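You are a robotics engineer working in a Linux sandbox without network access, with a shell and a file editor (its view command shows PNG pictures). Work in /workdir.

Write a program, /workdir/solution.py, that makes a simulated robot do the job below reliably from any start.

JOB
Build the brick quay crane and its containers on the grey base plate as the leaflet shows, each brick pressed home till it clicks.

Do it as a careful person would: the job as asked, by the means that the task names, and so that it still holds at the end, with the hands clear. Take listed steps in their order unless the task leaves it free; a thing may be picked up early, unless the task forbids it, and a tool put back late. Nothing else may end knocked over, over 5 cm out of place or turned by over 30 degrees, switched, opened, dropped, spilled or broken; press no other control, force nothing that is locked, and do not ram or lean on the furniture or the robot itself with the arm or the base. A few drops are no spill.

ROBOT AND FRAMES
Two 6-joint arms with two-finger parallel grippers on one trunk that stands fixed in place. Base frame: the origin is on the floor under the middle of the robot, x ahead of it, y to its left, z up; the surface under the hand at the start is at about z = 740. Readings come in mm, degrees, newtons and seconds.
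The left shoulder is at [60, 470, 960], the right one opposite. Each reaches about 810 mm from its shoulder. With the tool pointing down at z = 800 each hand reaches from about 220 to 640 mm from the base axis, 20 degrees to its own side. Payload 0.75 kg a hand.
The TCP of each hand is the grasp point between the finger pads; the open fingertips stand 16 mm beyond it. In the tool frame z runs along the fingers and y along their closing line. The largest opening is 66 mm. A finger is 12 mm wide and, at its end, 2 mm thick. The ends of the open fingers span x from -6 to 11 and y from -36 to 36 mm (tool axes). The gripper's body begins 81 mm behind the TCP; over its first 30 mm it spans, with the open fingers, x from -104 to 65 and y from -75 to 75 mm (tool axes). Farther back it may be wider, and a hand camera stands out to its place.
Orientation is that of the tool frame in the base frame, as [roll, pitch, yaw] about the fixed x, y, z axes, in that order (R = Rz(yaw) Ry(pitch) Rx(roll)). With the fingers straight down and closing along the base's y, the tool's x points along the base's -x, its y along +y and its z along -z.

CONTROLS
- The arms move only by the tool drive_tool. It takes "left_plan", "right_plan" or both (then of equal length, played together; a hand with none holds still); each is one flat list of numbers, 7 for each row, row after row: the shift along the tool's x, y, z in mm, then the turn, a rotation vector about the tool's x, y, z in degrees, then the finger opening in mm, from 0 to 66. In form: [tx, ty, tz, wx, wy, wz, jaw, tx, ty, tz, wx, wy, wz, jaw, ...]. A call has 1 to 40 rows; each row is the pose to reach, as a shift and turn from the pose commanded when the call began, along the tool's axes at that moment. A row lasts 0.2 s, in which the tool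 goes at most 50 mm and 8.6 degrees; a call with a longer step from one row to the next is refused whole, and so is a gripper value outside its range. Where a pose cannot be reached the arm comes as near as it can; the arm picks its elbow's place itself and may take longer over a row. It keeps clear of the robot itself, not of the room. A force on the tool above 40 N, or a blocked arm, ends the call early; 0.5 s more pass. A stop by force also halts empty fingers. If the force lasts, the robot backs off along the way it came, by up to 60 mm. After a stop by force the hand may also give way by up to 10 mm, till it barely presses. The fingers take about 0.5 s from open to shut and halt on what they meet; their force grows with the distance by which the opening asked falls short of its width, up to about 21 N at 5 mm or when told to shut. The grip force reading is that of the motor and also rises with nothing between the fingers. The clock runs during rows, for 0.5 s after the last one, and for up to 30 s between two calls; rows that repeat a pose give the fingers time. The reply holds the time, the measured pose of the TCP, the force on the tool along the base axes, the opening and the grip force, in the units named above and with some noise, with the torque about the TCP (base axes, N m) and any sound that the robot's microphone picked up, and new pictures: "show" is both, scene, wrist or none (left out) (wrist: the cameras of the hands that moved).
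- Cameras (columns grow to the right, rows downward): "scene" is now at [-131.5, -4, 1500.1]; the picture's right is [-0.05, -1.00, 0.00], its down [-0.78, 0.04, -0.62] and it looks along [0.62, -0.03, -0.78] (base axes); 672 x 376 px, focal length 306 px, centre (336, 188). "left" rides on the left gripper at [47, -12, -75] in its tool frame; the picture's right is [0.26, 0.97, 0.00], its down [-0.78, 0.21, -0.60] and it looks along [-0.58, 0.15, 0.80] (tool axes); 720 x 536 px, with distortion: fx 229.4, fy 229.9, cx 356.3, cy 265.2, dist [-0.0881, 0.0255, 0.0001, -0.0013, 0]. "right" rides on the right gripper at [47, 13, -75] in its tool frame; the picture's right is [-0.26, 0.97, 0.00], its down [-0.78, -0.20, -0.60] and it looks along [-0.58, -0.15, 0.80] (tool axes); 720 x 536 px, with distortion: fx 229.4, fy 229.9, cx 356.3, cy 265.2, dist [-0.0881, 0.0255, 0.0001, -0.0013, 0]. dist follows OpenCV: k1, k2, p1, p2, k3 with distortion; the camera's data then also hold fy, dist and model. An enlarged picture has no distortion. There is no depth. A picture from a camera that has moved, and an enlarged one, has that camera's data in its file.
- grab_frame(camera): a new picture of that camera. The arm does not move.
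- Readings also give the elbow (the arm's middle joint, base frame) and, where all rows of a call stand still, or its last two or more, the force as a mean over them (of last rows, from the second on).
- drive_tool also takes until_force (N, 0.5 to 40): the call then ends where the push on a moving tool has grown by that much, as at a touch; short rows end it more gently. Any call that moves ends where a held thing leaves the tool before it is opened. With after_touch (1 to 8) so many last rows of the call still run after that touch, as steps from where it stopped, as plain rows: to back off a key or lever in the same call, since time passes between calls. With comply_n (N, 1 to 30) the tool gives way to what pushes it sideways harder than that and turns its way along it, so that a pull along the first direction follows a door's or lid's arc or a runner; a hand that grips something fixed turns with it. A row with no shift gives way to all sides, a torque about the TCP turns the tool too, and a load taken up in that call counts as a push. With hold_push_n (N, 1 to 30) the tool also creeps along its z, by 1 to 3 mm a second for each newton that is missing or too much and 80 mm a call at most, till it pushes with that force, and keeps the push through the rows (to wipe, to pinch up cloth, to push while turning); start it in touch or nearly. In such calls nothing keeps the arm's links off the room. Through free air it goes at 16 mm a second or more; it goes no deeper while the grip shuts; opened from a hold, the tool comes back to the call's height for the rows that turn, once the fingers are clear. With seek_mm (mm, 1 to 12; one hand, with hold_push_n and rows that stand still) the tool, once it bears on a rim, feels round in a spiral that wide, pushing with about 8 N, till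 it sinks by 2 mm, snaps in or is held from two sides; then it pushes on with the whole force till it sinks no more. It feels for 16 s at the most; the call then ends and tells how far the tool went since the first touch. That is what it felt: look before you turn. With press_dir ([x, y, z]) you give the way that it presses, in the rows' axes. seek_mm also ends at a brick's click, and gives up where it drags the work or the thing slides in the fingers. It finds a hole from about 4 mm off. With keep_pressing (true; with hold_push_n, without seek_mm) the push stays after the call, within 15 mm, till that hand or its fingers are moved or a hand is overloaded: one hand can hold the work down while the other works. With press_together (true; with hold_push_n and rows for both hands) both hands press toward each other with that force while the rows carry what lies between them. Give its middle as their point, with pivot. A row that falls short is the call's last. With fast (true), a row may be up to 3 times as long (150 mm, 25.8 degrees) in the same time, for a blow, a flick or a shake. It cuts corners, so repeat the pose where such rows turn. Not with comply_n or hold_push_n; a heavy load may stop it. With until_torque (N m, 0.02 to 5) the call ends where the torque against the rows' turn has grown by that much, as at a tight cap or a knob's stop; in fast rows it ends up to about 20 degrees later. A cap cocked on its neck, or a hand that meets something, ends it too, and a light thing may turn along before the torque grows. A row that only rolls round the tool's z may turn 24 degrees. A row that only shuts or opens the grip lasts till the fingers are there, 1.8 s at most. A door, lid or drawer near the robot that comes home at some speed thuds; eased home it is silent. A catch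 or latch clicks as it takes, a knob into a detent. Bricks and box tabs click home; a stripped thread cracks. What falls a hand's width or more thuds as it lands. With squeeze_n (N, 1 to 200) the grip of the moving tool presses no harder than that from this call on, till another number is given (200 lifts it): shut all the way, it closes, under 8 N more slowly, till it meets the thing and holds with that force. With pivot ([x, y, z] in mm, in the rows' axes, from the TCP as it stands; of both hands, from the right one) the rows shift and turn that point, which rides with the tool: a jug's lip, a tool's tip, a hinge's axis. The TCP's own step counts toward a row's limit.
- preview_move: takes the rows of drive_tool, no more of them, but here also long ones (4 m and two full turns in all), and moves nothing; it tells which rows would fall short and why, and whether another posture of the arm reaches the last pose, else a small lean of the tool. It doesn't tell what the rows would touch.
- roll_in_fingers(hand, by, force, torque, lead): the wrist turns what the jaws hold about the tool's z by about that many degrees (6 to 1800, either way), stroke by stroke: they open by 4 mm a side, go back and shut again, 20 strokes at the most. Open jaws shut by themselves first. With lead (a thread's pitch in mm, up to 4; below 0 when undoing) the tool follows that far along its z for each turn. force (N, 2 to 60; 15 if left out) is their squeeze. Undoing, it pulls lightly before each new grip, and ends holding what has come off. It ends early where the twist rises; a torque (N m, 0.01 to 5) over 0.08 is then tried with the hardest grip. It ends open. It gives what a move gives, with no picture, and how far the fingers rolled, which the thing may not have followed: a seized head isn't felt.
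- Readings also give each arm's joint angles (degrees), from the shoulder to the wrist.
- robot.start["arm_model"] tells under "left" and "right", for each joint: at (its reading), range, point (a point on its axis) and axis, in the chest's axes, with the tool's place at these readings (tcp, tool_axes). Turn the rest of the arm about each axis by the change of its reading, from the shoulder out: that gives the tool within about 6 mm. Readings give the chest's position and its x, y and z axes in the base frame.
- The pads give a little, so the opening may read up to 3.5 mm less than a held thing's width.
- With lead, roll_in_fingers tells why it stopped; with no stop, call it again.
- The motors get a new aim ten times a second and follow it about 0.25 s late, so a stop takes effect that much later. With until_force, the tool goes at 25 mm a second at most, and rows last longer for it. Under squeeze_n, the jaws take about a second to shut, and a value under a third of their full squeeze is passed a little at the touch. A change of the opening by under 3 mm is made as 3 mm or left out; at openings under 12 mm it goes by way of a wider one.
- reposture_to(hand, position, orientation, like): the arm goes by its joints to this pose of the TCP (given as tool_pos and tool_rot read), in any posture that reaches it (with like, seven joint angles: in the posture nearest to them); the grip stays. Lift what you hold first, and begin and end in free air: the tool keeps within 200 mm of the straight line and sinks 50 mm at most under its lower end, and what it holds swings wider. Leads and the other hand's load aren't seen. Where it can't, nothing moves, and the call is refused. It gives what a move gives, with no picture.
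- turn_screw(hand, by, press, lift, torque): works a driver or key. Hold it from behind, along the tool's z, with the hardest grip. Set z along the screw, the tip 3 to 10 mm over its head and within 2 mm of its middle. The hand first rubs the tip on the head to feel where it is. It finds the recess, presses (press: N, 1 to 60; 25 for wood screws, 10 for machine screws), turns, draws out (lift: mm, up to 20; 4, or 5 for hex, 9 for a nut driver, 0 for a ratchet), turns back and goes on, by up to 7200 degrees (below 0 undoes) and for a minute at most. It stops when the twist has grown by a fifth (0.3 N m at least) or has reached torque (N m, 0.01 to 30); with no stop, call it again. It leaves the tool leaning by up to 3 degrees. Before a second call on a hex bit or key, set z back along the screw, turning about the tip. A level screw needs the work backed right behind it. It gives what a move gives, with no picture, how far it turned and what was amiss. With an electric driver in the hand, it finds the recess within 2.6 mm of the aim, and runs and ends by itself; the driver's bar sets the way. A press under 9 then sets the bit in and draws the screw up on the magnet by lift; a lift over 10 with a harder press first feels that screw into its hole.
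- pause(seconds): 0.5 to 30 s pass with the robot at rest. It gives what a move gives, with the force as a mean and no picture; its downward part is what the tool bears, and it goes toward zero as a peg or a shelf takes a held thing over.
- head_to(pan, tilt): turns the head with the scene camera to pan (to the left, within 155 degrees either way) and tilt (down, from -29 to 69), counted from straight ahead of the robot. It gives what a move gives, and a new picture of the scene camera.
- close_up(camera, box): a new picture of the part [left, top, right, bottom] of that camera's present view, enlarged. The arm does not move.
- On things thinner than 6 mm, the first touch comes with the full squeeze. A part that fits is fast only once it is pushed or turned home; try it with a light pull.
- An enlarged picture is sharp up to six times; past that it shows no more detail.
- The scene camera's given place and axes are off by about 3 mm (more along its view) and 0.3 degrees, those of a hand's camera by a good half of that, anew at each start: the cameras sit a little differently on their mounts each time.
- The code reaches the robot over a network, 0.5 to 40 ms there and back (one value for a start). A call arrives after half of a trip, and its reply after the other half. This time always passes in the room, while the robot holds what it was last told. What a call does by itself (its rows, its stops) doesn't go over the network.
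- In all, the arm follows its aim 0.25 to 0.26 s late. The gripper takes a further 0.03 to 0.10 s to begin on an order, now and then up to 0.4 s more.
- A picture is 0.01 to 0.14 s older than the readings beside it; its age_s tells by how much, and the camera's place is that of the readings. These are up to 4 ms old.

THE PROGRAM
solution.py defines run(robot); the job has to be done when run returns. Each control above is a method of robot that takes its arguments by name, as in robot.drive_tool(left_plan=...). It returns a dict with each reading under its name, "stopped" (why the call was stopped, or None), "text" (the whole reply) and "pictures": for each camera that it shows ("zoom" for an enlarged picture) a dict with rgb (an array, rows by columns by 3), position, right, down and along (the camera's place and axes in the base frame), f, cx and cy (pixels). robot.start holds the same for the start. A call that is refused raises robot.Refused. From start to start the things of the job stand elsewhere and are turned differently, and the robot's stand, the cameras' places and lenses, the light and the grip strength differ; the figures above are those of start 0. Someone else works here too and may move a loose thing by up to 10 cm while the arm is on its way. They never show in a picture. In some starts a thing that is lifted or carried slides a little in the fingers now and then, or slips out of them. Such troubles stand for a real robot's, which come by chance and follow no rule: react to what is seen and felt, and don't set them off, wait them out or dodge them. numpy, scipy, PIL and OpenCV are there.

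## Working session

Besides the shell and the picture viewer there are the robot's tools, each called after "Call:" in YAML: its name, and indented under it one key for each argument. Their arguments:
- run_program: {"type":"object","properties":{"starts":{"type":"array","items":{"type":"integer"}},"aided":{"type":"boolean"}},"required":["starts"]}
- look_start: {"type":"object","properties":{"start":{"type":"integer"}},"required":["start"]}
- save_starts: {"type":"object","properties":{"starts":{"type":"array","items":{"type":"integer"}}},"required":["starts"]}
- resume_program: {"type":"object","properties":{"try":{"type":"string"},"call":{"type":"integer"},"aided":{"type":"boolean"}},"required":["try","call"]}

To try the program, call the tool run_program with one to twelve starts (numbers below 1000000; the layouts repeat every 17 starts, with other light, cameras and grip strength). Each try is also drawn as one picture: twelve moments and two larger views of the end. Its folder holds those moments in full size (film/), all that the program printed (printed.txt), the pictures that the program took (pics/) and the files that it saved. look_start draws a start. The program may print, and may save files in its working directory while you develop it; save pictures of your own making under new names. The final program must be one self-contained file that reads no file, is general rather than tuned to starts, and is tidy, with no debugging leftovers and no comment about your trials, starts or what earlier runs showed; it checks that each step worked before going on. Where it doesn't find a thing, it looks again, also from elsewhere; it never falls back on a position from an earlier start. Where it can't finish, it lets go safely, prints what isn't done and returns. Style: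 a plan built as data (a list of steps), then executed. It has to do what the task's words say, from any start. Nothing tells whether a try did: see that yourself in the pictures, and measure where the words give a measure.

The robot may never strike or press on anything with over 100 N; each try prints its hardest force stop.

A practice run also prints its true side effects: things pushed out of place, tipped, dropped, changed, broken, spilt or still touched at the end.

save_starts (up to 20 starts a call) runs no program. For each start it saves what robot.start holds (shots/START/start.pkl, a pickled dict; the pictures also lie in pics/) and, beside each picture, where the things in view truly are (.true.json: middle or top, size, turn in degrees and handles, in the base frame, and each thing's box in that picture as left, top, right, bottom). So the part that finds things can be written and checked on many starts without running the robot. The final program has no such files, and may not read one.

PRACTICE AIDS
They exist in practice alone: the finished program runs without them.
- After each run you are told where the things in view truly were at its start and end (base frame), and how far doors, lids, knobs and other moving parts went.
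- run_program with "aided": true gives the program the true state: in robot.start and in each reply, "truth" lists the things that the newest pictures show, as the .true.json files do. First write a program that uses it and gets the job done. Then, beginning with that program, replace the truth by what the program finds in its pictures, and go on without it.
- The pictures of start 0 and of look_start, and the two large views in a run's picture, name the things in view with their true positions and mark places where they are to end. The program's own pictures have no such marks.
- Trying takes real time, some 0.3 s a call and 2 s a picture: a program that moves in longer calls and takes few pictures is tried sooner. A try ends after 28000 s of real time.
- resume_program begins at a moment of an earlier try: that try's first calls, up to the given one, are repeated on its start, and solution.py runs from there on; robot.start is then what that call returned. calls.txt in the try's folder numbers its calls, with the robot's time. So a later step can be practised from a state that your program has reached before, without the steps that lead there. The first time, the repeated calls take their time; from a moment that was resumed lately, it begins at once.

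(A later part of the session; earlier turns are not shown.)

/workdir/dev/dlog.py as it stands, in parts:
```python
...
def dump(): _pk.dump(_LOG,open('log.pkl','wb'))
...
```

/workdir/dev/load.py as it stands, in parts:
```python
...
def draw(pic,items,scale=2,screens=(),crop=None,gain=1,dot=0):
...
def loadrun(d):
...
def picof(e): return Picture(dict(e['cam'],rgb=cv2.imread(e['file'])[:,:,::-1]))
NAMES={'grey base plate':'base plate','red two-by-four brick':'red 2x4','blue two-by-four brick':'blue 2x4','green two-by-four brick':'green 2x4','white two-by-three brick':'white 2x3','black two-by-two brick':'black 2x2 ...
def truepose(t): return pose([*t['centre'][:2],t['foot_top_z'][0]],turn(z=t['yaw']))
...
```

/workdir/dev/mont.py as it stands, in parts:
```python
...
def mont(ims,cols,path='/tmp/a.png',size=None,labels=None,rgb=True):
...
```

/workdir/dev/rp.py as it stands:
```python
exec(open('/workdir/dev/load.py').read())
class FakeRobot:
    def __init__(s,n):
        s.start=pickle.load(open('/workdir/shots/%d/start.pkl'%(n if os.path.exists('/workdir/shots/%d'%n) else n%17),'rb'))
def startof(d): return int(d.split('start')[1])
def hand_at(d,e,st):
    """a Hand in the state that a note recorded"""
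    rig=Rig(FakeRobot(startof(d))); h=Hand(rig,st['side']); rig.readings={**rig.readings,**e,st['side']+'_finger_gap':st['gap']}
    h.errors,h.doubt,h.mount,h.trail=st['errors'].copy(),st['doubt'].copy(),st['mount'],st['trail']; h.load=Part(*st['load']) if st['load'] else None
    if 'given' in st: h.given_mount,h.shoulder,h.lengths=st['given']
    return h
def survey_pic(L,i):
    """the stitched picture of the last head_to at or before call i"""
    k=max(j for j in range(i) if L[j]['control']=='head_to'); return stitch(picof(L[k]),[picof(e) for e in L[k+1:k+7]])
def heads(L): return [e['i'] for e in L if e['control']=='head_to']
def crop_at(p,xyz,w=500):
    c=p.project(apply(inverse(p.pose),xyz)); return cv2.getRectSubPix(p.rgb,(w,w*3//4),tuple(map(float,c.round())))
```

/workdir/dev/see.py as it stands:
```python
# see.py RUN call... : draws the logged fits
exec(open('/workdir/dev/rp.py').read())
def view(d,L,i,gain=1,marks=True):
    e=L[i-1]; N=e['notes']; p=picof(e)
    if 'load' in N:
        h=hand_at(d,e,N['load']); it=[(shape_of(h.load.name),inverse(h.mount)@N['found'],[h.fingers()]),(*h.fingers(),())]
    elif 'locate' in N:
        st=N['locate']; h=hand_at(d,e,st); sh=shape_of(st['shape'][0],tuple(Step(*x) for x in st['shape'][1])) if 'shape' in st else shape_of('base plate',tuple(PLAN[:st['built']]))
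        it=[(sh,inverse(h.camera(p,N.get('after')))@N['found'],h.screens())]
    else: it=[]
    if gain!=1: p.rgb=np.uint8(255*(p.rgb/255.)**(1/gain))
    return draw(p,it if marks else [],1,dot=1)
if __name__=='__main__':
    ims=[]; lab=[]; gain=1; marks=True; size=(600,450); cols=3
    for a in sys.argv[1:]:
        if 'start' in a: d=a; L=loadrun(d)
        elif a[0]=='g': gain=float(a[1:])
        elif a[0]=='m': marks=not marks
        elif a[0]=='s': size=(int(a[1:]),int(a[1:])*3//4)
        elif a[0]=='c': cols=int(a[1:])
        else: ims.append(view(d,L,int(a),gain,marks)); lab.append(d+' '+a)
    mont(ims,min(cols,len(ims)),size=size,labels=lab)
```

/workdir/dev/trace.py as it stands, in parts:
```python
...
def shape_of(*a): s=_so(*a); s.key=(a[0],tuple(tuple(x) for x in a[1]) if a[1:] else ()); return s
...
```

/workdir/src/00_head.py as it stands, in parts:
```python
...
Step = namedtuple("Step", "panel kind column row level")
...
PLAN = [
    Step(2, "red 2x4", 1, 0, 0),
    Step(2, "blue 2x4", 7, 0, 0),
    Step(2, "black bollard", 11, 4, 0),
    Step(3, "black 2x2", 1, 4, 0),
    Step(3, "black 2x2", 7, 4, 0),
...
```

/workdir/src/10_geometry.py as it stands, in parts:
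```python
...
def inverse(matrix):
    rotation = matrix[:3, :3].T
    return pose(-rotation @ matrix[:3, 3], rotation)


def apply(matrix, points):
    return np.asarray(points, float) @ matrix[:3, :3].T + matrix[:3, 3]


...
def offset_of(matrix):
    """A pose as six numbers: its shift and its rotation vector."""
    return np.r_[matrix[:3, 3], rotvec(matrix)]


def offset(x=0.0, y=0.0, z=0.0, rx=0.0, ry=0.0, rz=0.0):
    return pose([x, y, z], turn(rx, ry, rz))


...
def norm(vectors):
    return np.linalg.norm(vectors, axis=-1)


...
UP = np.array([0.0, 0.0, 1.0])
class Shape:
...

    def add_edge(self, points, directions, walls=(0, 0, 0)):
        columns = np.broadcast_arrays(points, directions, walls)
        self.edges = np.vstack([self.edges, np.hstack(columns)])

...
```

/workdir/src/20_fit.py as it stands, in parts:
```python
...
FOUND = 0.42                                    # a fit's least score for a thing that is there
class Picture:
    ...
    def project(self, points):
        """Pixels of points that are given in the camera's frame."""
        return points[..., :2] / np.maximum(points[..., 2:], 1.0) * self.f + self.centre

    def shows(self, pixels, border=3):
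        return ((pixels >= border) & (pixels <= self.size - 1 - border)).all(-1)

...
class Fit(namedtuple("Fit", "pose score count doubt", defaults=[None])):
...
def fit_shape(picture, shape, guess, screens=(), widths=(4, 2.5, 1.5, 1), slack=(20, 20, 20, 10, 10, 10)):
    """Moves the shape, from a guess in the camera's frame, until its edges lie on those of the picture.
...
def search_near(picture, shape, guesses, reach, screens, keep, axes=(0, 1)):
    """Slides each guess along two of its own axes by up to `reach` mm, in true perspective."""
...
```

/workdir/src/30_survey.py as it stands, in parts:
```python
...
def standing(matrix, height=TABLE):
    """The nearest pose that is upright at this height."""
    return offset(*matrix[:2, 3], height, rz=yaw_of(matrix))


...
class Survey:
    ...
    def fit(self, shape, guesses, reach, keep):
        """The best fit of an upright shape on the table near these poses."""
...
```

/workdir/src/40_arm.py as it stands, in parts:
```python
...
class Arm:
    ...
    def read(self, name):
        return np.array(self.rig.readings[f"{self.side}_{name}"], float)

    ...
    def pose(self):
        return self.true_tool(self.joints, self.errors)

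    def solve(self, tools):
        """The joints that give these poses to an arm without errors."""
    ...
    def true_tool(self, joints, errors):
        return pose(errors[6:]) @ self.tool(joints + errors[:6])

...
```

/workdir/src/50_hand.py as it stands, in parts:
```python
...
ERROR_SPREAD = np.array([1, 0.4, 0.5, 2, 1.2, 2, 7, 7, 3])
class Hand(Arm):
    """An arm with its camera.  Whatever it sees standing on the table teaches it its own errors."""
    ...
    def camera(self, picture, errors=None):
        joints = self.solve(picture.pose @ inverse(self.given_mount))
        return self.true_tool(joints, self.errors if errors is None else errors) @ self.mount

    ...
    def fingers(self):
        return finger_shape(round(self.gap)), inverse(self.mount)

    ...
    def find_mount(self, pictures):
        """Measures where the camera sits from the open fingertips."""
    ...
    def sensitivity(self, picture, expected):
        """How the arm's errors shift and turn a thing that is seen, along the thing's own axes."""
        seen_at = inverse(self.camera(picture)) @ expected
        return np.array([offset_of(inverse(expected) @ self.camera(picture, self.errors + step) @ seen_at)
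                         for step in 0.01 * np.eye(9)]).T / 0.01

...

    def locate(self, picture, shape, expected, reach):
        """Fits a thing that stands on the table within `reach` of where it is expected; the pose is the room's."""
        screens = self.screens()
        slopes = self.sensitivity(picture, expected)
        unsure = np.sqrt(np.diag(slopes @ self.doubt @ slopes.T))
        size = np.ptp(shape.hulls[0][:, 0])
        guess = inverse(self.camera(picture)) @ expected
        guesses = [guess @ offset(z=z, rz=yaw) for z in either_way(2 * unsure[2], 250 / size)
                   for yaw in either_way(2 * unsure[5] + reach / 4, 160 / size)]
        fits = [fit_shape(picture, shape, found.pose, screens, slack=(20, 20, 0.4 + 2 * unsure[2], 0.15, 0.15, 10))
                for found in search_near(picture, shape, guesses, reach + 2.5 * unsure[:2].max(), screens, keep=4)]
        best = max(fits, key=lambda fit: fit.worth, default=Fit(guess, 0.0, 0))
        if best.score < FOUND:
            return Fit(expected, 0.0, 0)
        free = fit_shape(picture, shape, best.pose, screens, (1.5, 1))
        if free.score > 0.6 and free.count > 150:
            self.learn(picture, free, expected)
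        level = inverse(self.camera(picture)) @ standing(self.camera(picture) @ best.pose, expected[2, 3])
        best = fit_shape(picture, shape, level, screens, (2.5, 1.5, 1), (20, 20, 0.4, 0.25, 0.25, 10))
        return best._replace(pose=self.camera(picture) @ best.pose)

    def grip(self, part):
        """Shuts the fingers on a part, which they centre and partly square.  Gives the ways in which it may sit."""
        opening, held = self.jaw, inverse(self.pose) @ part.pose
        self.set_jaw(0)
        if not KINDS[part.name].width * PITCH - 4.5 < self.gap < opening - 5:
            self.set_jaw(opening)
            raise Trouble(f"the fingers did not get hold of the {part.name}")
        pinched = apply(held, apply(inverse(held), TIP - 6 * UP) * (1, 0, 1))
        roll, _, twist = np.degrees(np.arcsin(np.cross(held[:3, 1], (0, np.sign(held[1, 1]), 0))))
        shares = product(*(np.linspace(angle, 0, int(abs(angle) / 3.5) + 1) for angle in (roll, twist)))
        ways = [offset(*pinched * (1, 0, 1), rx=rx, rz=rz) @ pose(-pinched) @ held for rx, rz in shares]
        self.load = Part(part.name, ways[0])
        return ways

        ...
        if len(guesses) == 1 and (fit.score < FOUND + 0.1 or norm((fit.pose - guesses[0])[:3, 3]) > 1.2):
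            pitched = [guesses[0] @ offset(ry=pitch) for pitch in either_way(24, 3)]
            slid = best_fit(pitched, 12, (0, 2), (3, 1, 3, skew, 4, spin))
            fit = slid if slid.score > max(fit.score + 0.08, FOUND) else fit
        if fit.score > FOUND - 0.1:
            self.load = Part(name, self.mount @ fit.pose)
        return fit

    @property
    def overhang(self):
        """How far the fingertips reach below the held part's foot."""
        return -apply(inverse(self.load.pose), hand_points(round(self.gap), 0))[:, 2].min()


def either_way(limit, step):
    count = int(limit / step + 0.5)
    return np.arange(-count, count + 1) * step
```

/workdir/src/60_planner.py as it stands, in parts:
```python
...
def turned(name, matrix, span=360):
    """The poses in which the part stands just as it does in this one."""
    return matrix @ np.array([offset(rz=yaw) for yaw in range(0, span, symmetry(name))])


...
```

```bash
cd /workdir && cat > /tmp/q.py <<'E'
exec(open('/workdir/dev/rp.py').read())
L=loadrun('021_start31')
print([(e['i'],e['control']) for e in L[:30]])
E
python3 /tmp/q.py; python3 dev/see.py m s700 c2 021_start31 16 18 20 22
```

```text
[(1, 'reposture_to'), (2, 'drive_tool'), (3, 'reposture_to'), (4, 'drive_tool'), (5, 'drive_tool'), (6, 'drive_tool'), (7, 'head_to'), (8, 'close_up'), (9, 'close_up'), (10, 'close_up'), (11, 'close_up'), (12, 'close_up'), (13, 'close_up'), (14, 'drive_tool'), (15, 'close_up'), (16, 'drive_tool'), (17, 'close_up'), (18, 'drive_tool'), (19, 'drive_tool'), (20, 'close_up'), (21, 'drive_tool'), (22, 'close_up'), (23, 'drive_tool'), (24, 'drive_tool'), (25, 'close_up'), (26, 'drive_tool'), (27, 'drive_tool'), (28, 'drive_tool'), (29, 'head_to'), (30, 'close_up')]Traceback (most recent call last):
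  File "/workdir/dev/see.py", line 21, in <module>
    else: ims.append(view(d,L,int(a),gain,marks)); lab.append(d+' '+a)
                     ~~~~^^^^^^^^^^^^^^^^^^^^^^^
  File "/workdir/dev/see.py", line 4, in view
    e=L[i-1]; N=e['notes']; p=picof(e)
                              ~~~~~^^^
  File "<string>", line 31, in picof
KeyError: 'cam'
```

View /tmp/a.png

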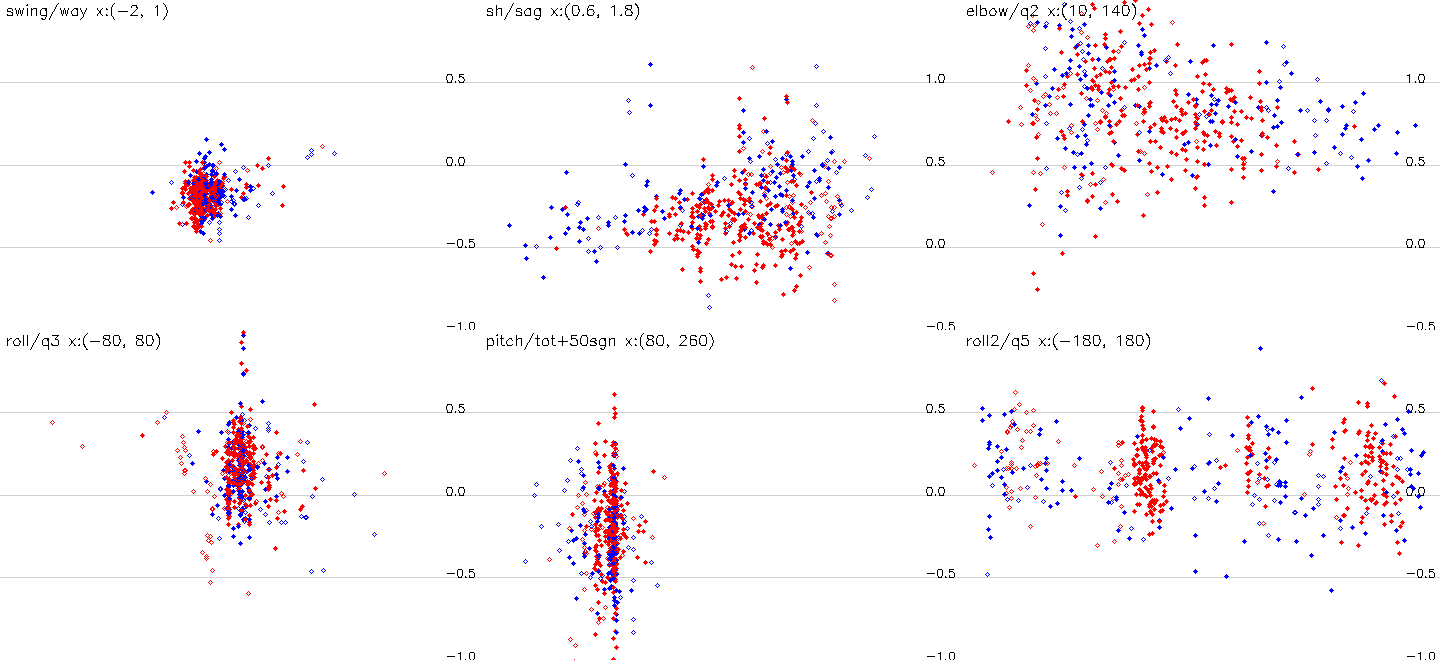

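```bash
cd /workdir && cat > dev/cal.py <<'E'
exec(open('/workdir/dev/rp.py').read())
def cal_sets(d):
    """(side, hand, pictures, things, truth) for each calibration of a run"""
    L=loadrun(d); out=[]; seen=set()
    lines=open(glob.glob('/workdir/runs/'+d)[0]+'/trace.txt').read().split('\n')
    for k,l in enumerate(lines):
        w=l.split()
        if len(w)>2 and w[1]=='calibrate' and w[2] not in seen:
            side=w[2]; seen.add(side); a=int(w[0])
            es=[e for e in L[a:] if e['control']=='close_up'][:4]
            if len(es)<4 or any(e['args']['camera']!=side for e in es): continue
            st=[e['notes'].get('state') or e['notes'].get('survey') for e in L[:a] if 'state' in e['notes'] or 'survey' in e['notes']][-1]
            things=[(shape_of('base plate',tuple(PLAN[:st['built']])),st['plate'])]+[(shape_of(n),p) for n,p in st['loose']]
            names=['base plate']+[n for n,p in st['loose']]
            hs=[h for e in L if 'state' in e['notes'] for h in e['notes']['state']['hands'] if h['side']==side]
            h=hand_at(d,es[-1],dict(hs[0],gap=66,load=None)); 
            if 'given' not in hs[0]: h.given_mount=hs[0]['mount']
            out.append(dict(run=d,side=side,hand=h,pictures=[picof(e) for e in es],things=things,names=names,final=hs[-1],es=es,built=st['built']))
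    return out
def show(c,errors=None):
    h=c['hand']; ims=[]
    for p in c['pictures']:
        cam=h.camera(p,errors); ims.append(draw(p,[(s,inverse(cam)@at) for s,at in c['things']]+[h.fingers()],1,dot=1))
    mont(ims,2,size=(720,536))
E
cat > /tmp/q.py <<'E'
exec(open('/workdir/dev/cal.py').read())
c=cal_sets('021_start31')[0]; show(c)
for t in c['es'][0]['truth']: 
    if t['name'] in NAMES: 
        n=NAMES[t['name']]; at=min([a for (s,a),m in zip(c['things'],c['names']) if m==n],key=lambda a:norm(a[:2,3]-t['centre'][:2])); print(n,at[:2,3]-t['centre'][:2])
E
python3 /tmp/q.py
```

```text
base plate [-8.58 -2.47]
red 2x4 [-12.3  -0. ]
blue 2x4 [-8.02 -2.65]
black bollard [-11.19  -4.69]
black 2x2 [-9.94 -3.81]
black 2x2 [-9.66 -0.5 ]
green 2x4 [-7.45 -4.04]
white 2x3 [-8.14 -5.19]
yellow 2x2 [-8.7  -5.39]
yellow 2x2 [-11.16  -0.39]
yellow 2x2 [-10.7  -1.9]
yellow 2x2 [-11.62  -2.25]
yellow beam [-8.3  -4.78]
blue 2x2 [-8.97 -0.49]
red 2x2 [-9.7 -4.5]
clear 2x2 [-11.06  -0.38]
```

View /tmp/a.png

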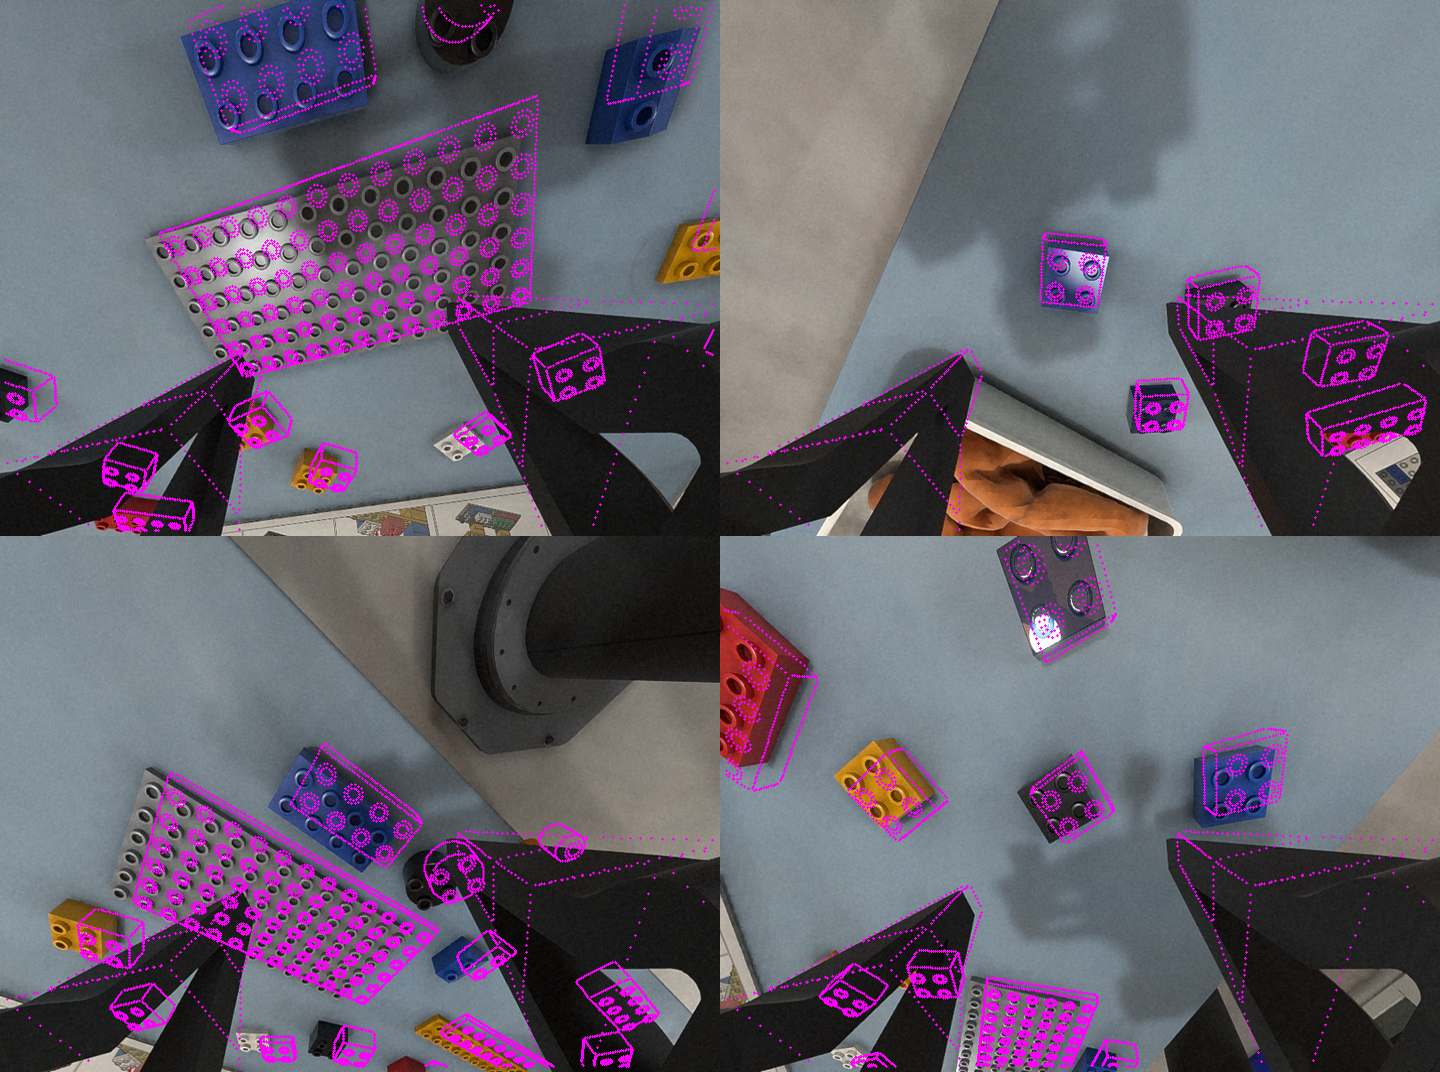

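```bash
cd /workdir && cat > /tmp/q.py <<'E'
exec(open('/workdir/dev/cal.py').read())
S=[]
for d in sorted(glob.glob('/workdir/runs/018_*')+glob.glob('/workdir/runs/021_*')):
    d=d.split('/')[-1]
    try: S+=cal_sets(d)
    except Exception as e: print(d,'ERR',repr(e))
print(len(S))
for c in S:
    print(c['run'],c['side'],c['built'],c['final']['errors'],(c['final']['mount']-c['hand'].given_mount)[:3,3])
c=[c for c in S if c['run']=='021_start31'][0]; h=c['hand']; h.find_mount(c['pictures'])
l0=Hand.learn
def learn(self,p,fit,ex):
    print('   learn',fit.score,fit.count,offset_of(inverse(ex)@self.camera(p)@fit.pose),np.sqrt(np.diag(fit.doubt))); l0(self,p,fit,ex); print('     ->',self.errors)
Hand.learn=learn
p=c['pictures'][0]; cam=h.camera(p)
for shape,at in sorted(c['things'],key=lambda t:norm((cam-t[1])[:3,3]))[:8]:
    if p.shows(p.project(apply(inverse(cam)@at,10*UP)),40): f=h.locate(p,shape,at,6); print(f.score,f.count)
E
python3 /tmp/q.py
```

```text
31
018_start0 right 0 [-0.06  0.36 -0.81 -0.56  1.29  0.87  5.85 -0.97 -1.72] [-1.73  0.56  2.61]
018_start0 left 4 [ 0.77 -0.28  0.13 -1.97  0.2  -1.25  6.21 -0.92 -1.35] [ 1.19  2.79 -2.32]
018_start12 right 0 [-1.05  0.44 -1.11  0.6   2.01 -1.12  0.29  3.7  -2.08] [-0.3   0.38 -0.14]
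018_start12 left 2 [ 1.53 -0.01  0.2  -1.91  1.59 -0.1   3.99 -3.   -0.28] [ 1.39 -0.87 -1.54]
018_start14 right 0 [-0.03  0.3   0.93  0.1  -3.77 -3.13  8.42 -5.3   5.59] [0.65 0.36 1.45]
018_start14 left 2 [0. 0. 0. 0. 0. 0. 0. 0. 0.] [0. 0. 0.]
018_start16 right 0 [-0.27  0.18 -0.16  0.03 -0.65 -1.39 -0.72  3.67  0.35] [-0.9  -0.29  1.14]
018_start16 left 5 [ 1.7  -0.12 -0.65 -1.33  2.25 -1.1  -0.75 -2.12 -3.77] [-0.23  0.31 -0.69]
018_start3 right 0 [-0.74 -0.03  0.15  2.16 -1.03  4.18 -4.75  3.49  0.83] [2.41 1.26 0.52]
018_start3 left 5 [-0.3   0.11  0.02  0.55 -1.82  3.63 -8.05  6.52  0.55] [-1.42  1.4   0.77]
018_start5 right 0 [ 0.22  0.24  0.34 -1.08 -1.79 -0.92 -6.28  5.42  2.28] [ 1.3   2.88 -0.97]
018_start5 left 3 [-1.34  0.09 -0.02  3.81  0.05 -1.69  0.13 -0.96  0.13] [ 1.13  0.64 -3.24]
018_start6 right 0 [ 1.31  0.14  0.04 -2.92 -0.16 -4.16 -3.63 -1.19  0.18] [-3.22  1.34  1.94]
018_start6 left 5 [ 0.14 -0.13  0.34 -1.43 -1.2   3.3  -5.67  2.62  1.11] [-0.51  0.5   0.58]
018_start8 right 0 [-1.62 -0.59  0.43  3.86  0.04 -1.94 -1.1   1.81 -1.39] [ 2.09 -0.64  0.99]
018_start8 left 4 [ 0.3  -0.06 -0.17 -0.92 -0.41 -0.17  0.47  1.87 -0.21] [ 0.23  1.75 -2.28]
021_start18 right 0 [ 0.21 -0.71  2.31  1.92 -1.36  3.1   2.21 -9.71  3.58] [ 0.23 -1.08  2.24]
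021_start18 left 2 [-2.12  0.09  0.62  3.12 -0.23  1.1   2.8  -2.96  2.48] [ 1.31  1.58 -0.36]
021_start21 right 0 [-1.2  -0.15  0.64  3.38 -0.7   1.41 -0.72 -5.91  3.48] [2.58 1.36 1.53]
021_start21 left 2 [ 0.72 -0.38  0.23 -2.45  1.43  0.17  6.8  -5.23 -0.88] [-0.82  1.74  0.19]
021_start22 right 0 [ 0.61  0.25  0.19 -1.02 -1.74 -0.67 -1.79  1.    0.73] [-2.51  0.3   2.92]
021_start22 left 2 [-1.2   0.18 -0.24  4.    0.28 -1.35 -1.3  -1.83  0.12] [ 0.1  -0.02 -1.45]
021_start24 right 0 [ 1.05 -0.34  1.69 -1.78 -4.55 -0.38 -7.95  5.67  4.7 ] [ 1.55  2.83 -1.49]
021_start24 left 2 [ 1.06 -0.09  0.36 -1.03  1.72 -5.01  0.8   1.56  0.42] [-0.68  0.41  0.37]
021_start26 right 0 [ 0.04 -0.25 -0.73 -0.54  0.9   1.38  0.17  4.74 -4.76] [ 2.61  0.8  -0.55]
021_start26 left 2 [ 2.83 -0.19  0.07  0.02  3.84  1.49 -1.46 -5.52 -0.99] [-0.22  1.3  -2.51]
021_start27 left 0 [-0.19  0.02 -0.12  0.32 -0.09  1.18 -0.11 -1.43 -0.46] [-1.22  1.41  0.12]
021_start27 right 1 [-0.3  -0.45  0.25  1.49 -0.72  1.07 -1.65 -1.19 -0.81] [-0.43  1.38  3.6 ]
021_start28 right 0 [-0.33 -0.6   1.2   1.28 -2.83  2.03 -2.76 -6.64  1.05] [-0.87  1.21  1.27]
021_start28 left 5 [ 1.7  -0.04 -0.27 -5.31 -0.61  2.14 -0.91  0.8   0.88] [ 0.96  0.41 -1.99]
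021_start31 right 0 [ 2.25 -1.15  0.02 -0.16 -0.59 -0.76 -8.02 10.41  9.8 ] [1.15 3.23 0.42]
   learn 0.6888347042268228 378 [-1.3  -4.14  3.49  2.01  1.2  -3.37] [0.18 0.08 0.27 0.23 0.5  0.1 ]
     -> [ 1.28 -0.06  0.41 -1.18 -1.   -1.52 -3.9   5.32  2.3 ]
0.5205902574625816 378
   learn 0.7728112165201365 2296 [-4.44  0.74  1.08 -1.36 -1.77 -0.03] [0.02 0.03 0.07 0.11 0.07 0.02]
     -> [ 1.55 -0.47  0.61 -0.19 -1.99 -1.59 -5.95  5.97  7.61]
0.32833072351134307 2336
0.0 0
0.34196722050885414 129
0.0 0
   learn 0.6808023577823793 229 [ 9.5  10.18  6.17 -0.52  0.11 -0.12] [2.03 0.72 1.75 0.99 0.9  0.72]
     -> [ 1.58 -0.49  0.53 -0.12 -1.76 -1.55 -5.79  6.    7.53]
0.3274457248588658 229
```

```bash
cd /workdir && python3 - <<'E'
import re
s=open('src/50_hand.py').read()
old=s[s.index("    def locate(self"):s.index("    def grip(self")]
new='''    def spot(self, picture, shape, expected, reach):
        """Fits a thing that stands on the table within `reach` of where it is expected; the pose is the camera's."""
        slopes, screens = self.sensitivity(picture, expected), self.screens()
        unsure = np.sqrt(np.diag(slopes @ self.doubt @ slopes.T))
        size = np.ptp(shape.hulls[0][:, 0])
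        guess = inverse(self.camera(picture)) @ expected
        guesses = [guess @ offset(z=z, rz=yaw) for z in either_way(2 * unsure[2], 250 / size)
                   for yaw in either_way(2 * unsure[5] + reach / 4, 160 / size)]
        slack = (20, 20, 0.4 + 2 * unsure[2], *np.maximum(unsure[3:5], 0.15), 10)
        fits = [fit_shape(picture, shape, found.pose, screens, slack=slack)
                for found in search_near(picture, shape, guesses, reach + 2.5 * unsure[:2].max(), screens, keep=4)]
        return max(fits, key=lambda fit: fit.worth, default=Fit(guess, 0.0, 0))

    def locate(self, picture, shape, expected, reach):
        """Spots a thing and learns from it.  The pose is the room's; the score is zero if the thing is not there."""
        fit, screens = self.spot(picture, shape, expected, reach), self.screens()
        if fit.score < FOUND:
            return Fit(expected, 0.0, 0)
        free = fit_shape(picture, shape, fit.pose, screens, (1.5, 1))
        if free.score > 0.6 and free.count > 150:
            self.learn(picture, free, expected)
        level = inverse(self.camera(picture)) @ standing(self.camera(picture) @ fit.pose, expected[2, 3])
        fit = fit_shape(picture, shape, level, screens, (2.5, 1.5, 1), (20, 20, 0.4, 0.25, 0.25, 10))
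        return fit._replace(pose=self.camera(picture) @ fit.pose)

    def calibrate(self, pictures, things):
        """Finds the errors that most of the things in these pictures agree on, and then refines them."""
        self.find_mount(pictures)
        self.errors, self.doubt = np.zeros(9), np.diag(ERROR_SPREAD ** 2)
        sights = []
        for picture in pictures:
            places = apply(inverse(self.camera(picture)), [at[:3, 3] + 10 * UP for _, at in things])
            sights += [(picture, *things[k]) for k in np.argsort(norm(places))[:8]
                       if picture.shows(picture.project(places[k]), 40)]
        slopes, misses = np.zeros((len(sights), 6, 9)), np.zeros((len(sights), 6))
        for k, (picture, shape, at) in enumerate(sights):
            fit = self.spot(picture, shape, at, 6)
            if fit.score > FOUND:
                sureness = np.linalg.inv(np.linalg.cholesky(9 * fit.doubt + np.diag([2, 2, 1, 1, 1, 1])))
                slopes[k] = sureness @ self.sensitivity(picture, at)
                misses[k] = sureness @ offset_of(inverse(at) @ self.camera(picture) @ fit.pose)
        for leeway in (12, 6, 4, 3, 2, 2, 2):
            weights = (1 + (norm(misses + slopes @ self.errors) / leeway) ** 2) ** -2
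            self.doubt = np.linalg.inv(np.einsum("n,nij,nik", weights, slopes, slopes) + np.diag(ERROR_SPREAD ** -2))
            self.errors = -self.doubt @ np.einsum("n,nij,ni", weights, slopes, misses)
        scores = [self.locate(*sight, 4).score for sight in sights]
        self.calibrated = True
        return scores

'''
s=s.replace(old,new); open('src/50_hand.py','w').write(s)
E
cat > dev/t14.py <<'E'
# offline calibration test; arg: perturbation scale
exec(open('/workdir/dev/cal.py').read())
from multiprocessing import Pool
cv2.setNumThreads(1)
scale=float(sys.argv[1]); runs=[d.split('/')[-1] for a in (sys.argv[2:] or ['018_*','021_*']) for d in sorted(glob.glob('/workdir/runs/'+a))]
def one(d):
    out=[]
    for c in cal_sets(d):
        h=c['hand']; rng=np.random.default_rng(startof(d)+len(c['side']))
        bias=np.zeros(9)
        if scale: bias=c['final']['errors']*(d!='021_start31')+scale*rng.normal(size=9)*ERROR_SPREAD*(1,1,1,1,1.5,1.2,.8,.8,.8)
        tt=h.true_tool; h.true_tool=lambda j,e:tt(j,e+bias)
        t=time.time(); s=np.array(h.calibrate(c['pictures'],c['things']))
        out.append('%-12s %-5s n %2d found %2d mean %.2f  %s %.0fs'%(d,c['side'],len(s),(s>0).sum(),s[s>0].mean(),np.round(h.errors+bias,1),time.time()-t)+(' bias %s'%np.round(-h.errors,1) if scale else ''))
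    return '\n'.join(out)
with Pool(2) as P:
    for r in P.imap(one,runs): print(r,flush=True)
E
OMP_NUM_THREADS=1 OPENBLAS_NUM_THREADS=1 python3 dev/t14.py 0
```

```text
018_start0   right n 19 found 19 mean 0.65  [ 0.3  0.  -0.8 -0.7  1.3  1.5  6.2 -4.3 -3.7] 68s
018_start0   left  n 21 found 18 mean 0.82  [ 0.8 -0.2 -0.  -1.8  0.2 -1.3  5.  -0.6 -1.3] 128s
018_start12  right n 24 found 19 mean 0.79  [-0.6 -0.2 -0.8  0.5  2.1 -0.8  2.   1.5 -4.4] 27s
018_start12  left  n 20 found 17 mean 0.73  [ 1.8  0.  -0.6 -1.9  2.2  0.5  0.5 -0.2 -3.3] 123s
018_start14  right n 21 found 19 mean 0.73  [-0.   1.1  0.5 -0.  -4.1 -3.2  5.1 -6.7 10.1] 47s
018_start14  left  n 20 found 15 mean 0.79  [ 0.4  0.2 -0.1 -0.4 -0.8 -1.1  6.7 -4.8 -0.1] 42s
018_start16  right n 20 found 19 mean 0.75  [ 0.  -0.2  0.1  0.  -0.7 -1.  -0.3  2.4  0.1] 81s
018_start16  left  n 19 found 15 mean 0.76  [ 1.4 -0.1 -0.9 -1.4  2.2 -1.   0.7  3.5 -4.2] 130s
018_start3   right n 20 found 16 mean 0.79  [-0.5 -0.4 -0.2  2.4 -0.1  4.2 -4.4  1.6 -2.8] 45s
018_start3   left  n 17 found 14 mean 0.78  [-0.2  0.   0.2  0.5 -1.8  3.7 -8.3  5.   0.7] 81s
018_start5   right n 22 found 20 mean 0.78  [ 0.2  0.1  0.3 -0.9 -1.5 -0.9 -5.7  6.5  1.6] 70s
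018_start5   left  n 20 found 17 mean 0.78  [-1.1  0.2 -0.6  3.9  0.2 -0.9 -3.1  1.  -0.9] 109s
Still running in the background as job /tmp/bash_jobs.1000/6e9e5776d3e9 (pid 6175).
```

```bash
cd /workdir && kill -- -$(cat /tmp/bash_jobs.1000/6e9e5776d3e9/pid); python3 - <<'E'
s=open('src/50_hand.py').read()
old=s[s.index("        slopes, misses = np.zeros((len(sights)"):s.index("        for leeway in (12")]
new='''        slopes, misses = np.zeros((len(sights), 6, 9)), np.zeros((len(sights), 6))
        for k, (picture, shape, at) in enumerate(sights):
            if shape.length < 70 and (fit := self.spot(picture, shape, at, 6)).score > FOUND:
                sureness = np.linalg.inv(np.linalg.cholesky(9 * fit.doubt + np.diag([2, 2, 1, 1, 1, 1])))
                slopes[k] = sureness @ self.sensitivity(picture, at)
                misses[k] = sureness @ offset_of(inverse(at) @ self.camera(picture) @ fit.pose)
'''
s=s.replace(old,new)
s=s.replace("        size = np.ptp(shape.hulls[0][:, 0])\n","").replace("250 / size","250 / shape.length").replace("160 / size","160 / shape.length")
open('src/50_hand.py','w').write(s)
s=open('src/10_geometry.py').read()
s=s.replace('''    def add_edge(self''','''    @property
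    def length(self):
        return np.ptp(self.hulls[0][:, 0])

    def add_edge(self''')
open('src/10_geometry.py','w').write(s)
E
python3 --version; export OMP_NUM_THREADS=1 OPENBLAS_NUM_THREADS=1; timeout 560 python3 dev/t14.py 0 '021_*' 018_start0 018_start14
```

```text
Python 3.13.15
021_start18  right n 23 found 23 mean 0.77  [-0.3 -0.3  1.6  1.8 -0.8  2.5 -0.7 -7.4  3.9] 43s
021_start18  left  n 21 found 19 mean 0.74  [-1.8  0.1  1.1  3.3 -1.   1.3 -0.  -7.4  5.3] 19s
021_start21  right n 18 found 16 mean 0.65  [-1.4  0.1  0.1  3.4 -0.3  1.2 -1.9 -5.3  3.3] 16s
021_start21  left  n 21 found 20 mean 0.84  [ 0.8 -0.2  0.1 -2.4  1.6  0.2  6.6 -5.6 -0.8] 55s
021_start22  right n 22 found 19 mean 0.73  [ 0.8  0.3  0.3 -1.2 -1.6 -0.5 -0.8  0.9  1.3] 19s
021_start22  left  n 21 found 19 mean 0.76  [-1.2  0.1  0.   3.8 -0.5 -1.2 -1.6 -0.5  1.2] 18s
021_start24  right n 27 found 25 mean 0.82  [  0.6   0.1   1.5  -1.9  -4.5  -0.8 -10.7   7.8   7.2] 76s
021_start24  left  n 23 found 21 mean 0.78  [ 1.4  0.   0.  -1.3  2.1 -4.4  1.   2.5 -0.1] 21s
021_start26  right n 20 found 17 mean 0.81  [-0.1 -0.1 -1.1 -0.6  0.9  1.2 -0.7  4.5 -4.4] 53s
021_start26  left  n 20 found 18 mean 0.77  [ 2.6 -0.2  0.1  0.2  3.6  0.9 -2.4 -5.  -2.4] 35s
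021_start27  left  n 19 found 15 mean 0.83  [-0.2 -0.1 -0.1  0.2 -0.2  1.3  0.4 -0.4 -0.9] 43s
021_start27  right n 20 found 17 mean 0.82  [-0.6 -0.3 -0.1  1.8 -0.3  0.6 -2.   1.  -0.4] 46s
021_start28  right n 20 found 18 mean 0.72  [-0.3  0.   0.9  1.2 -3.1  2.3 -1.3 -4.   4.4] 25s
021_start28  left  n 18 found 15 mean 0.71  [ 1.5 -0.1 -0.2 -5.3 -0.6  1.9  0.8  1.8  0.7] 14s
021_start31  right n 23 found 17 mean 0.76  [ -0.    0.5   2.1  -0.2  -4.8  -3.1 -10.3   3.2  13. ] 32s
018_start0   right n 19 found 19 mean 0.65  [ 0.3  0.  -0.8 -0.7  1.4  1.5  6.2 -4.3 -3.7] 26s
018_start0   left  n 21 found 18 mean 0.82  [ 0.8 -0.2 -0.  -1.8  0.2 -1.3  5.1 -0.7 -1.4] 28s
018_start14  right n 21 found 19 mean 0.74  [-0.   1.1  0.5 -0.  -4.1 -3.2  5.  -6.7 10. ] 16s
018_start14  left  n 20 found 15 mean 0.79  [ 0.4  0.2 -0.1 -0.4 -0.8 -1.1  6.7 -4.6 -0.2] 16s
```

```bash
cd /workdir && cat > dev/t15.py <<'E'
# collects free fits of things with truth over whole runs -> /tmp/obs.pkl
exec(open('/workdir/dev/cal.py').read())
from multiprocessing import Pool
cv2.setNumThreads(1)
runs=[d.split('/')[-1] for a in sys.argv[1:] for d in sorted(glob.glob('/workdir/runs/'+a))]
def one(d):
    L=loadrun(d); out=[]; last=None
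    for e in L:
        N=e['notes']
        if 'locate' in N and N['locate']['reach'] in (10,5,4,3) and e.get('truth'):
            st=N['locate']; h=hand_at(d,e,st); name=st['shape'][0]; sh=shape_of(name,tuple(Step(*x) for x in st['shape'][1])); p=picof(e)
            T=[truepose(t) for t in e['truth'] if NAMES.get(t['name'])==name]
            if not T: continue
            T=min([a for t in T for a in turned(name,t)],key=lambda a:norm((a-N['found'])[:3,3])+10*norm((a-N['found'])[:3,0]))
            if norm((T-N['found'])[:3,3])>25: continue
            f=fit_shape(p,sh,inverse(h.camera(p,N['after']))@N['found'],h.screens())
            if f.score>.7 and f.count>150: out.append(dict(run=d,side=h.side,i=e['i'],name=name,fit=tuple(f),T=T,joints=h.solve(p.pose@inverse(h.given_mount)),st=st,load=st['load'] is not None,reach=st['reach']))
    return out
with Pool(2) as P: R=sum(P.map(one,runs),[])
pickle.dump(R,open('/tmp/obs.pkl','wb')); print(len(R))
E
export OMP_NUM_THREADS=1 OPENBLAS_NUM_THREADS=1; time python3 dev/t15.py '021_*'
cat > dev/t16.py <<'E'
exec(open('/workdir/dev/cal.py').read())
from scipy.optimize import least_squares
R=pickle.load(open('/tmp/obs.pkl','rb')); np.set_printoptions(precision=1)
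X=[]
for key in sorted({(r['run'],r['side']) for r in R}):
    O=[r for r in R if (r['run'],r['side'])==key]
    if len(O)<12: continue
    h=hand_at(key[0],{},O[0]['st'])
    W=[np.linalg.inv(np.linalg.cholesky(4*o['fit'][3]+np.diag([.6,.6,.3,.15,.15,.6])**2)) for o in O]
    def miss(x): return np.array([offset_of(inverse(o['T'])@h.true_tool(o['joints'],x[:9])@h.mount@offset(*x[9:15])@o['fit'][0]) for o in O])
    sd=np.array([3,3,3,5,5,5,1,1,1,.5,.5,.5,.2,.2,.2])
    r=least_squares(lambda x:np.r_[np.einsum('nij,nj->ni',W,miss(x)).ravel(),x/sd],np.zeros(15),loss='soft_l1')
    m=miss(r.x); X.append(r.x); big=[o['name']=='base plate' for o in O]
    print(key[0][9:],key[1][0],len(O),r.x[:6],r.x[6:9],r.x[9:12],r.x[12:],'res',(1.48*np.median(np.abs(m),0)).round(2).tolist())
X=np.array(X); np.set_printoptions(precision=2); print(X.mean(0)); print(X.std(0)); print(np.corrcoef(X[:,:9].T))
E
python3 dev/t16.py
```

```text
409
18 l 20 [-0.9  0.2 -0.1  3.1 -0.1  2. ] [ 0.1 -2.1  0.2] [-0.3 -0.7 -0.5] [-0.3  0.1  0.1] res [0.16, 0.35, 0.27, 0.41, 0.16, 0.21]
18 r 39 [-0.6 -0.3  0.6  1.8 -0.1  2.2] [ 2.5 -0.9 -0.3] [0.3 0.2 0.4] [-0.1  0.  -0. ] res [0.31, 0.35, 0.29, 0.18, 0.15, 0.49]
21 r 20 [-1.   0.  -0.3  3.3  0.1  1.3] [-2.  -1.8  0.5] [-0.3 -0.2 -0.6] [-0.1  0.   0.1] res [0.4, 0.36, 0.92, 0.23, 0.29, 0.21]
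22 l 31 [-1.3  0.1 -0.1  3.9 -0.2 -1.2] [-1.1 -3.2 -0.6] [-0.4 -0.3 -0.8] [-0.4  0.   0.1] res [0.41, 0.3, 0.24, 0.18, 0.14, 0.22]
22 r 26 [ 0.4  0.1  0.1 -1.1 -1.5 -0.9] [-4.   0.1 -0.4] [-0.  -0.   0.2] [0.2 0.1 0.1] res [0.25, 0.38, 0.46, 0.17, 0.13, 0.4]
24 l 15 [ 0.7 -0.3  0.6 -1.4  1.5 -4.9] [8.3 1.  0. ] [-0.3 -0.2 -0.2] [ 0.  -0.1 -0. ] res [0.4, 0.75, 0.43, 0.21, 0.28, 0.21]
24 r 65 [ 0.6  0.1  0.1 -1.9 -3.4 -0.8] [-10.4   0.9   0.9] [-0.3 -0.3 -0.6] [0.  0.  0.1] res [0.31, 0.43, 0.36, 0.1, 0.13, 0.37]
26 r 66 [ 0.2 -0.1 -0.  -0.7 -0.2  1.6] [-1.2  1.   0. ] [ 0.2 -0.2 -0.2] [-0.   0.1  0. ] res [0.52, 0.54, 0.46, 0.36, 0.17, 0.38]
27 l 41 [-0.1  0.  -0.2  0.3 -0.2  1.2] [-1.5 -0.1 -0.4] [ 0.1 -0.4  0. ] [-0.1  0.   0. ] res [0.26, 0.34, 0.21, 0.22, 0.08, 0.29]
27 r 31 [-0.5 -0.1 -0.5  1.5 -0.3  0.9] [-4.2 -0.3 -1.3] [-0.5  0.1 -0.1] [-0.   0.1  0.2] res [0.64, 0.6, 0.58, 0.22, 0.13, 0.33]
28 r 45 [-0.4 -0.2  0.3  1.2 -2.2  2.2] [-6.2 -0.3  0. ] [-0.  -0.2 -0.5] [-0.1  0.1  0.1] res [0.32, 0.33, 0.23, 0.18, 0.11, 0.39]
[-0.26 -0.03  0.06  0.92 -0.6   0.33 -1.79 -0.52 -0.12 -0.14 -0.2  -0.26 -0.09  0.05  0.06]
[0.64 0.17 0.33 1.93 1.26 2.05 4.57 1.3  0.55 0.25 0.23 0.34 0.15 0.05 0.06]
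[[ 1.   -0.25  0.44 -0.99 -0.22 -0.5  -0.03  0.94  0.27]
 [-0.25  1.   -0.59  0.21 -0.32  0.13 -0.45 -0.39  0.2 ]
 [ 0.44 -0.59  1.   -0.39  0.05 -0.35  0.43  0.33  0.25]
 [-0.99  0.21 -0.39  1.    0.29  0.44  0.11 -0.95 -0.27]
 [-0.22 -0.32  0.05  0.29  1.   -0.24  0.92 -0.21 -0.35]
 [-0.5   0.13 -0.35  0.44 -0.24  1.   -0.37 -0.27 -0.04]
 [-0.03 -0.45  0.43  0.11  0.92 -0.37  1.   -0.08 -0.2 ]
 [ 0.94 -0.39  0.33 -0.95 -0.21 -0.27 -0.08  1.    0.21]
 [ 0.27  0.2   0.25 -0.27 -0.35 -0.04 -0.2   0.21  1.  ]]
real	0m50.686s
user	1m28.633s
sys	0m2.906s
```

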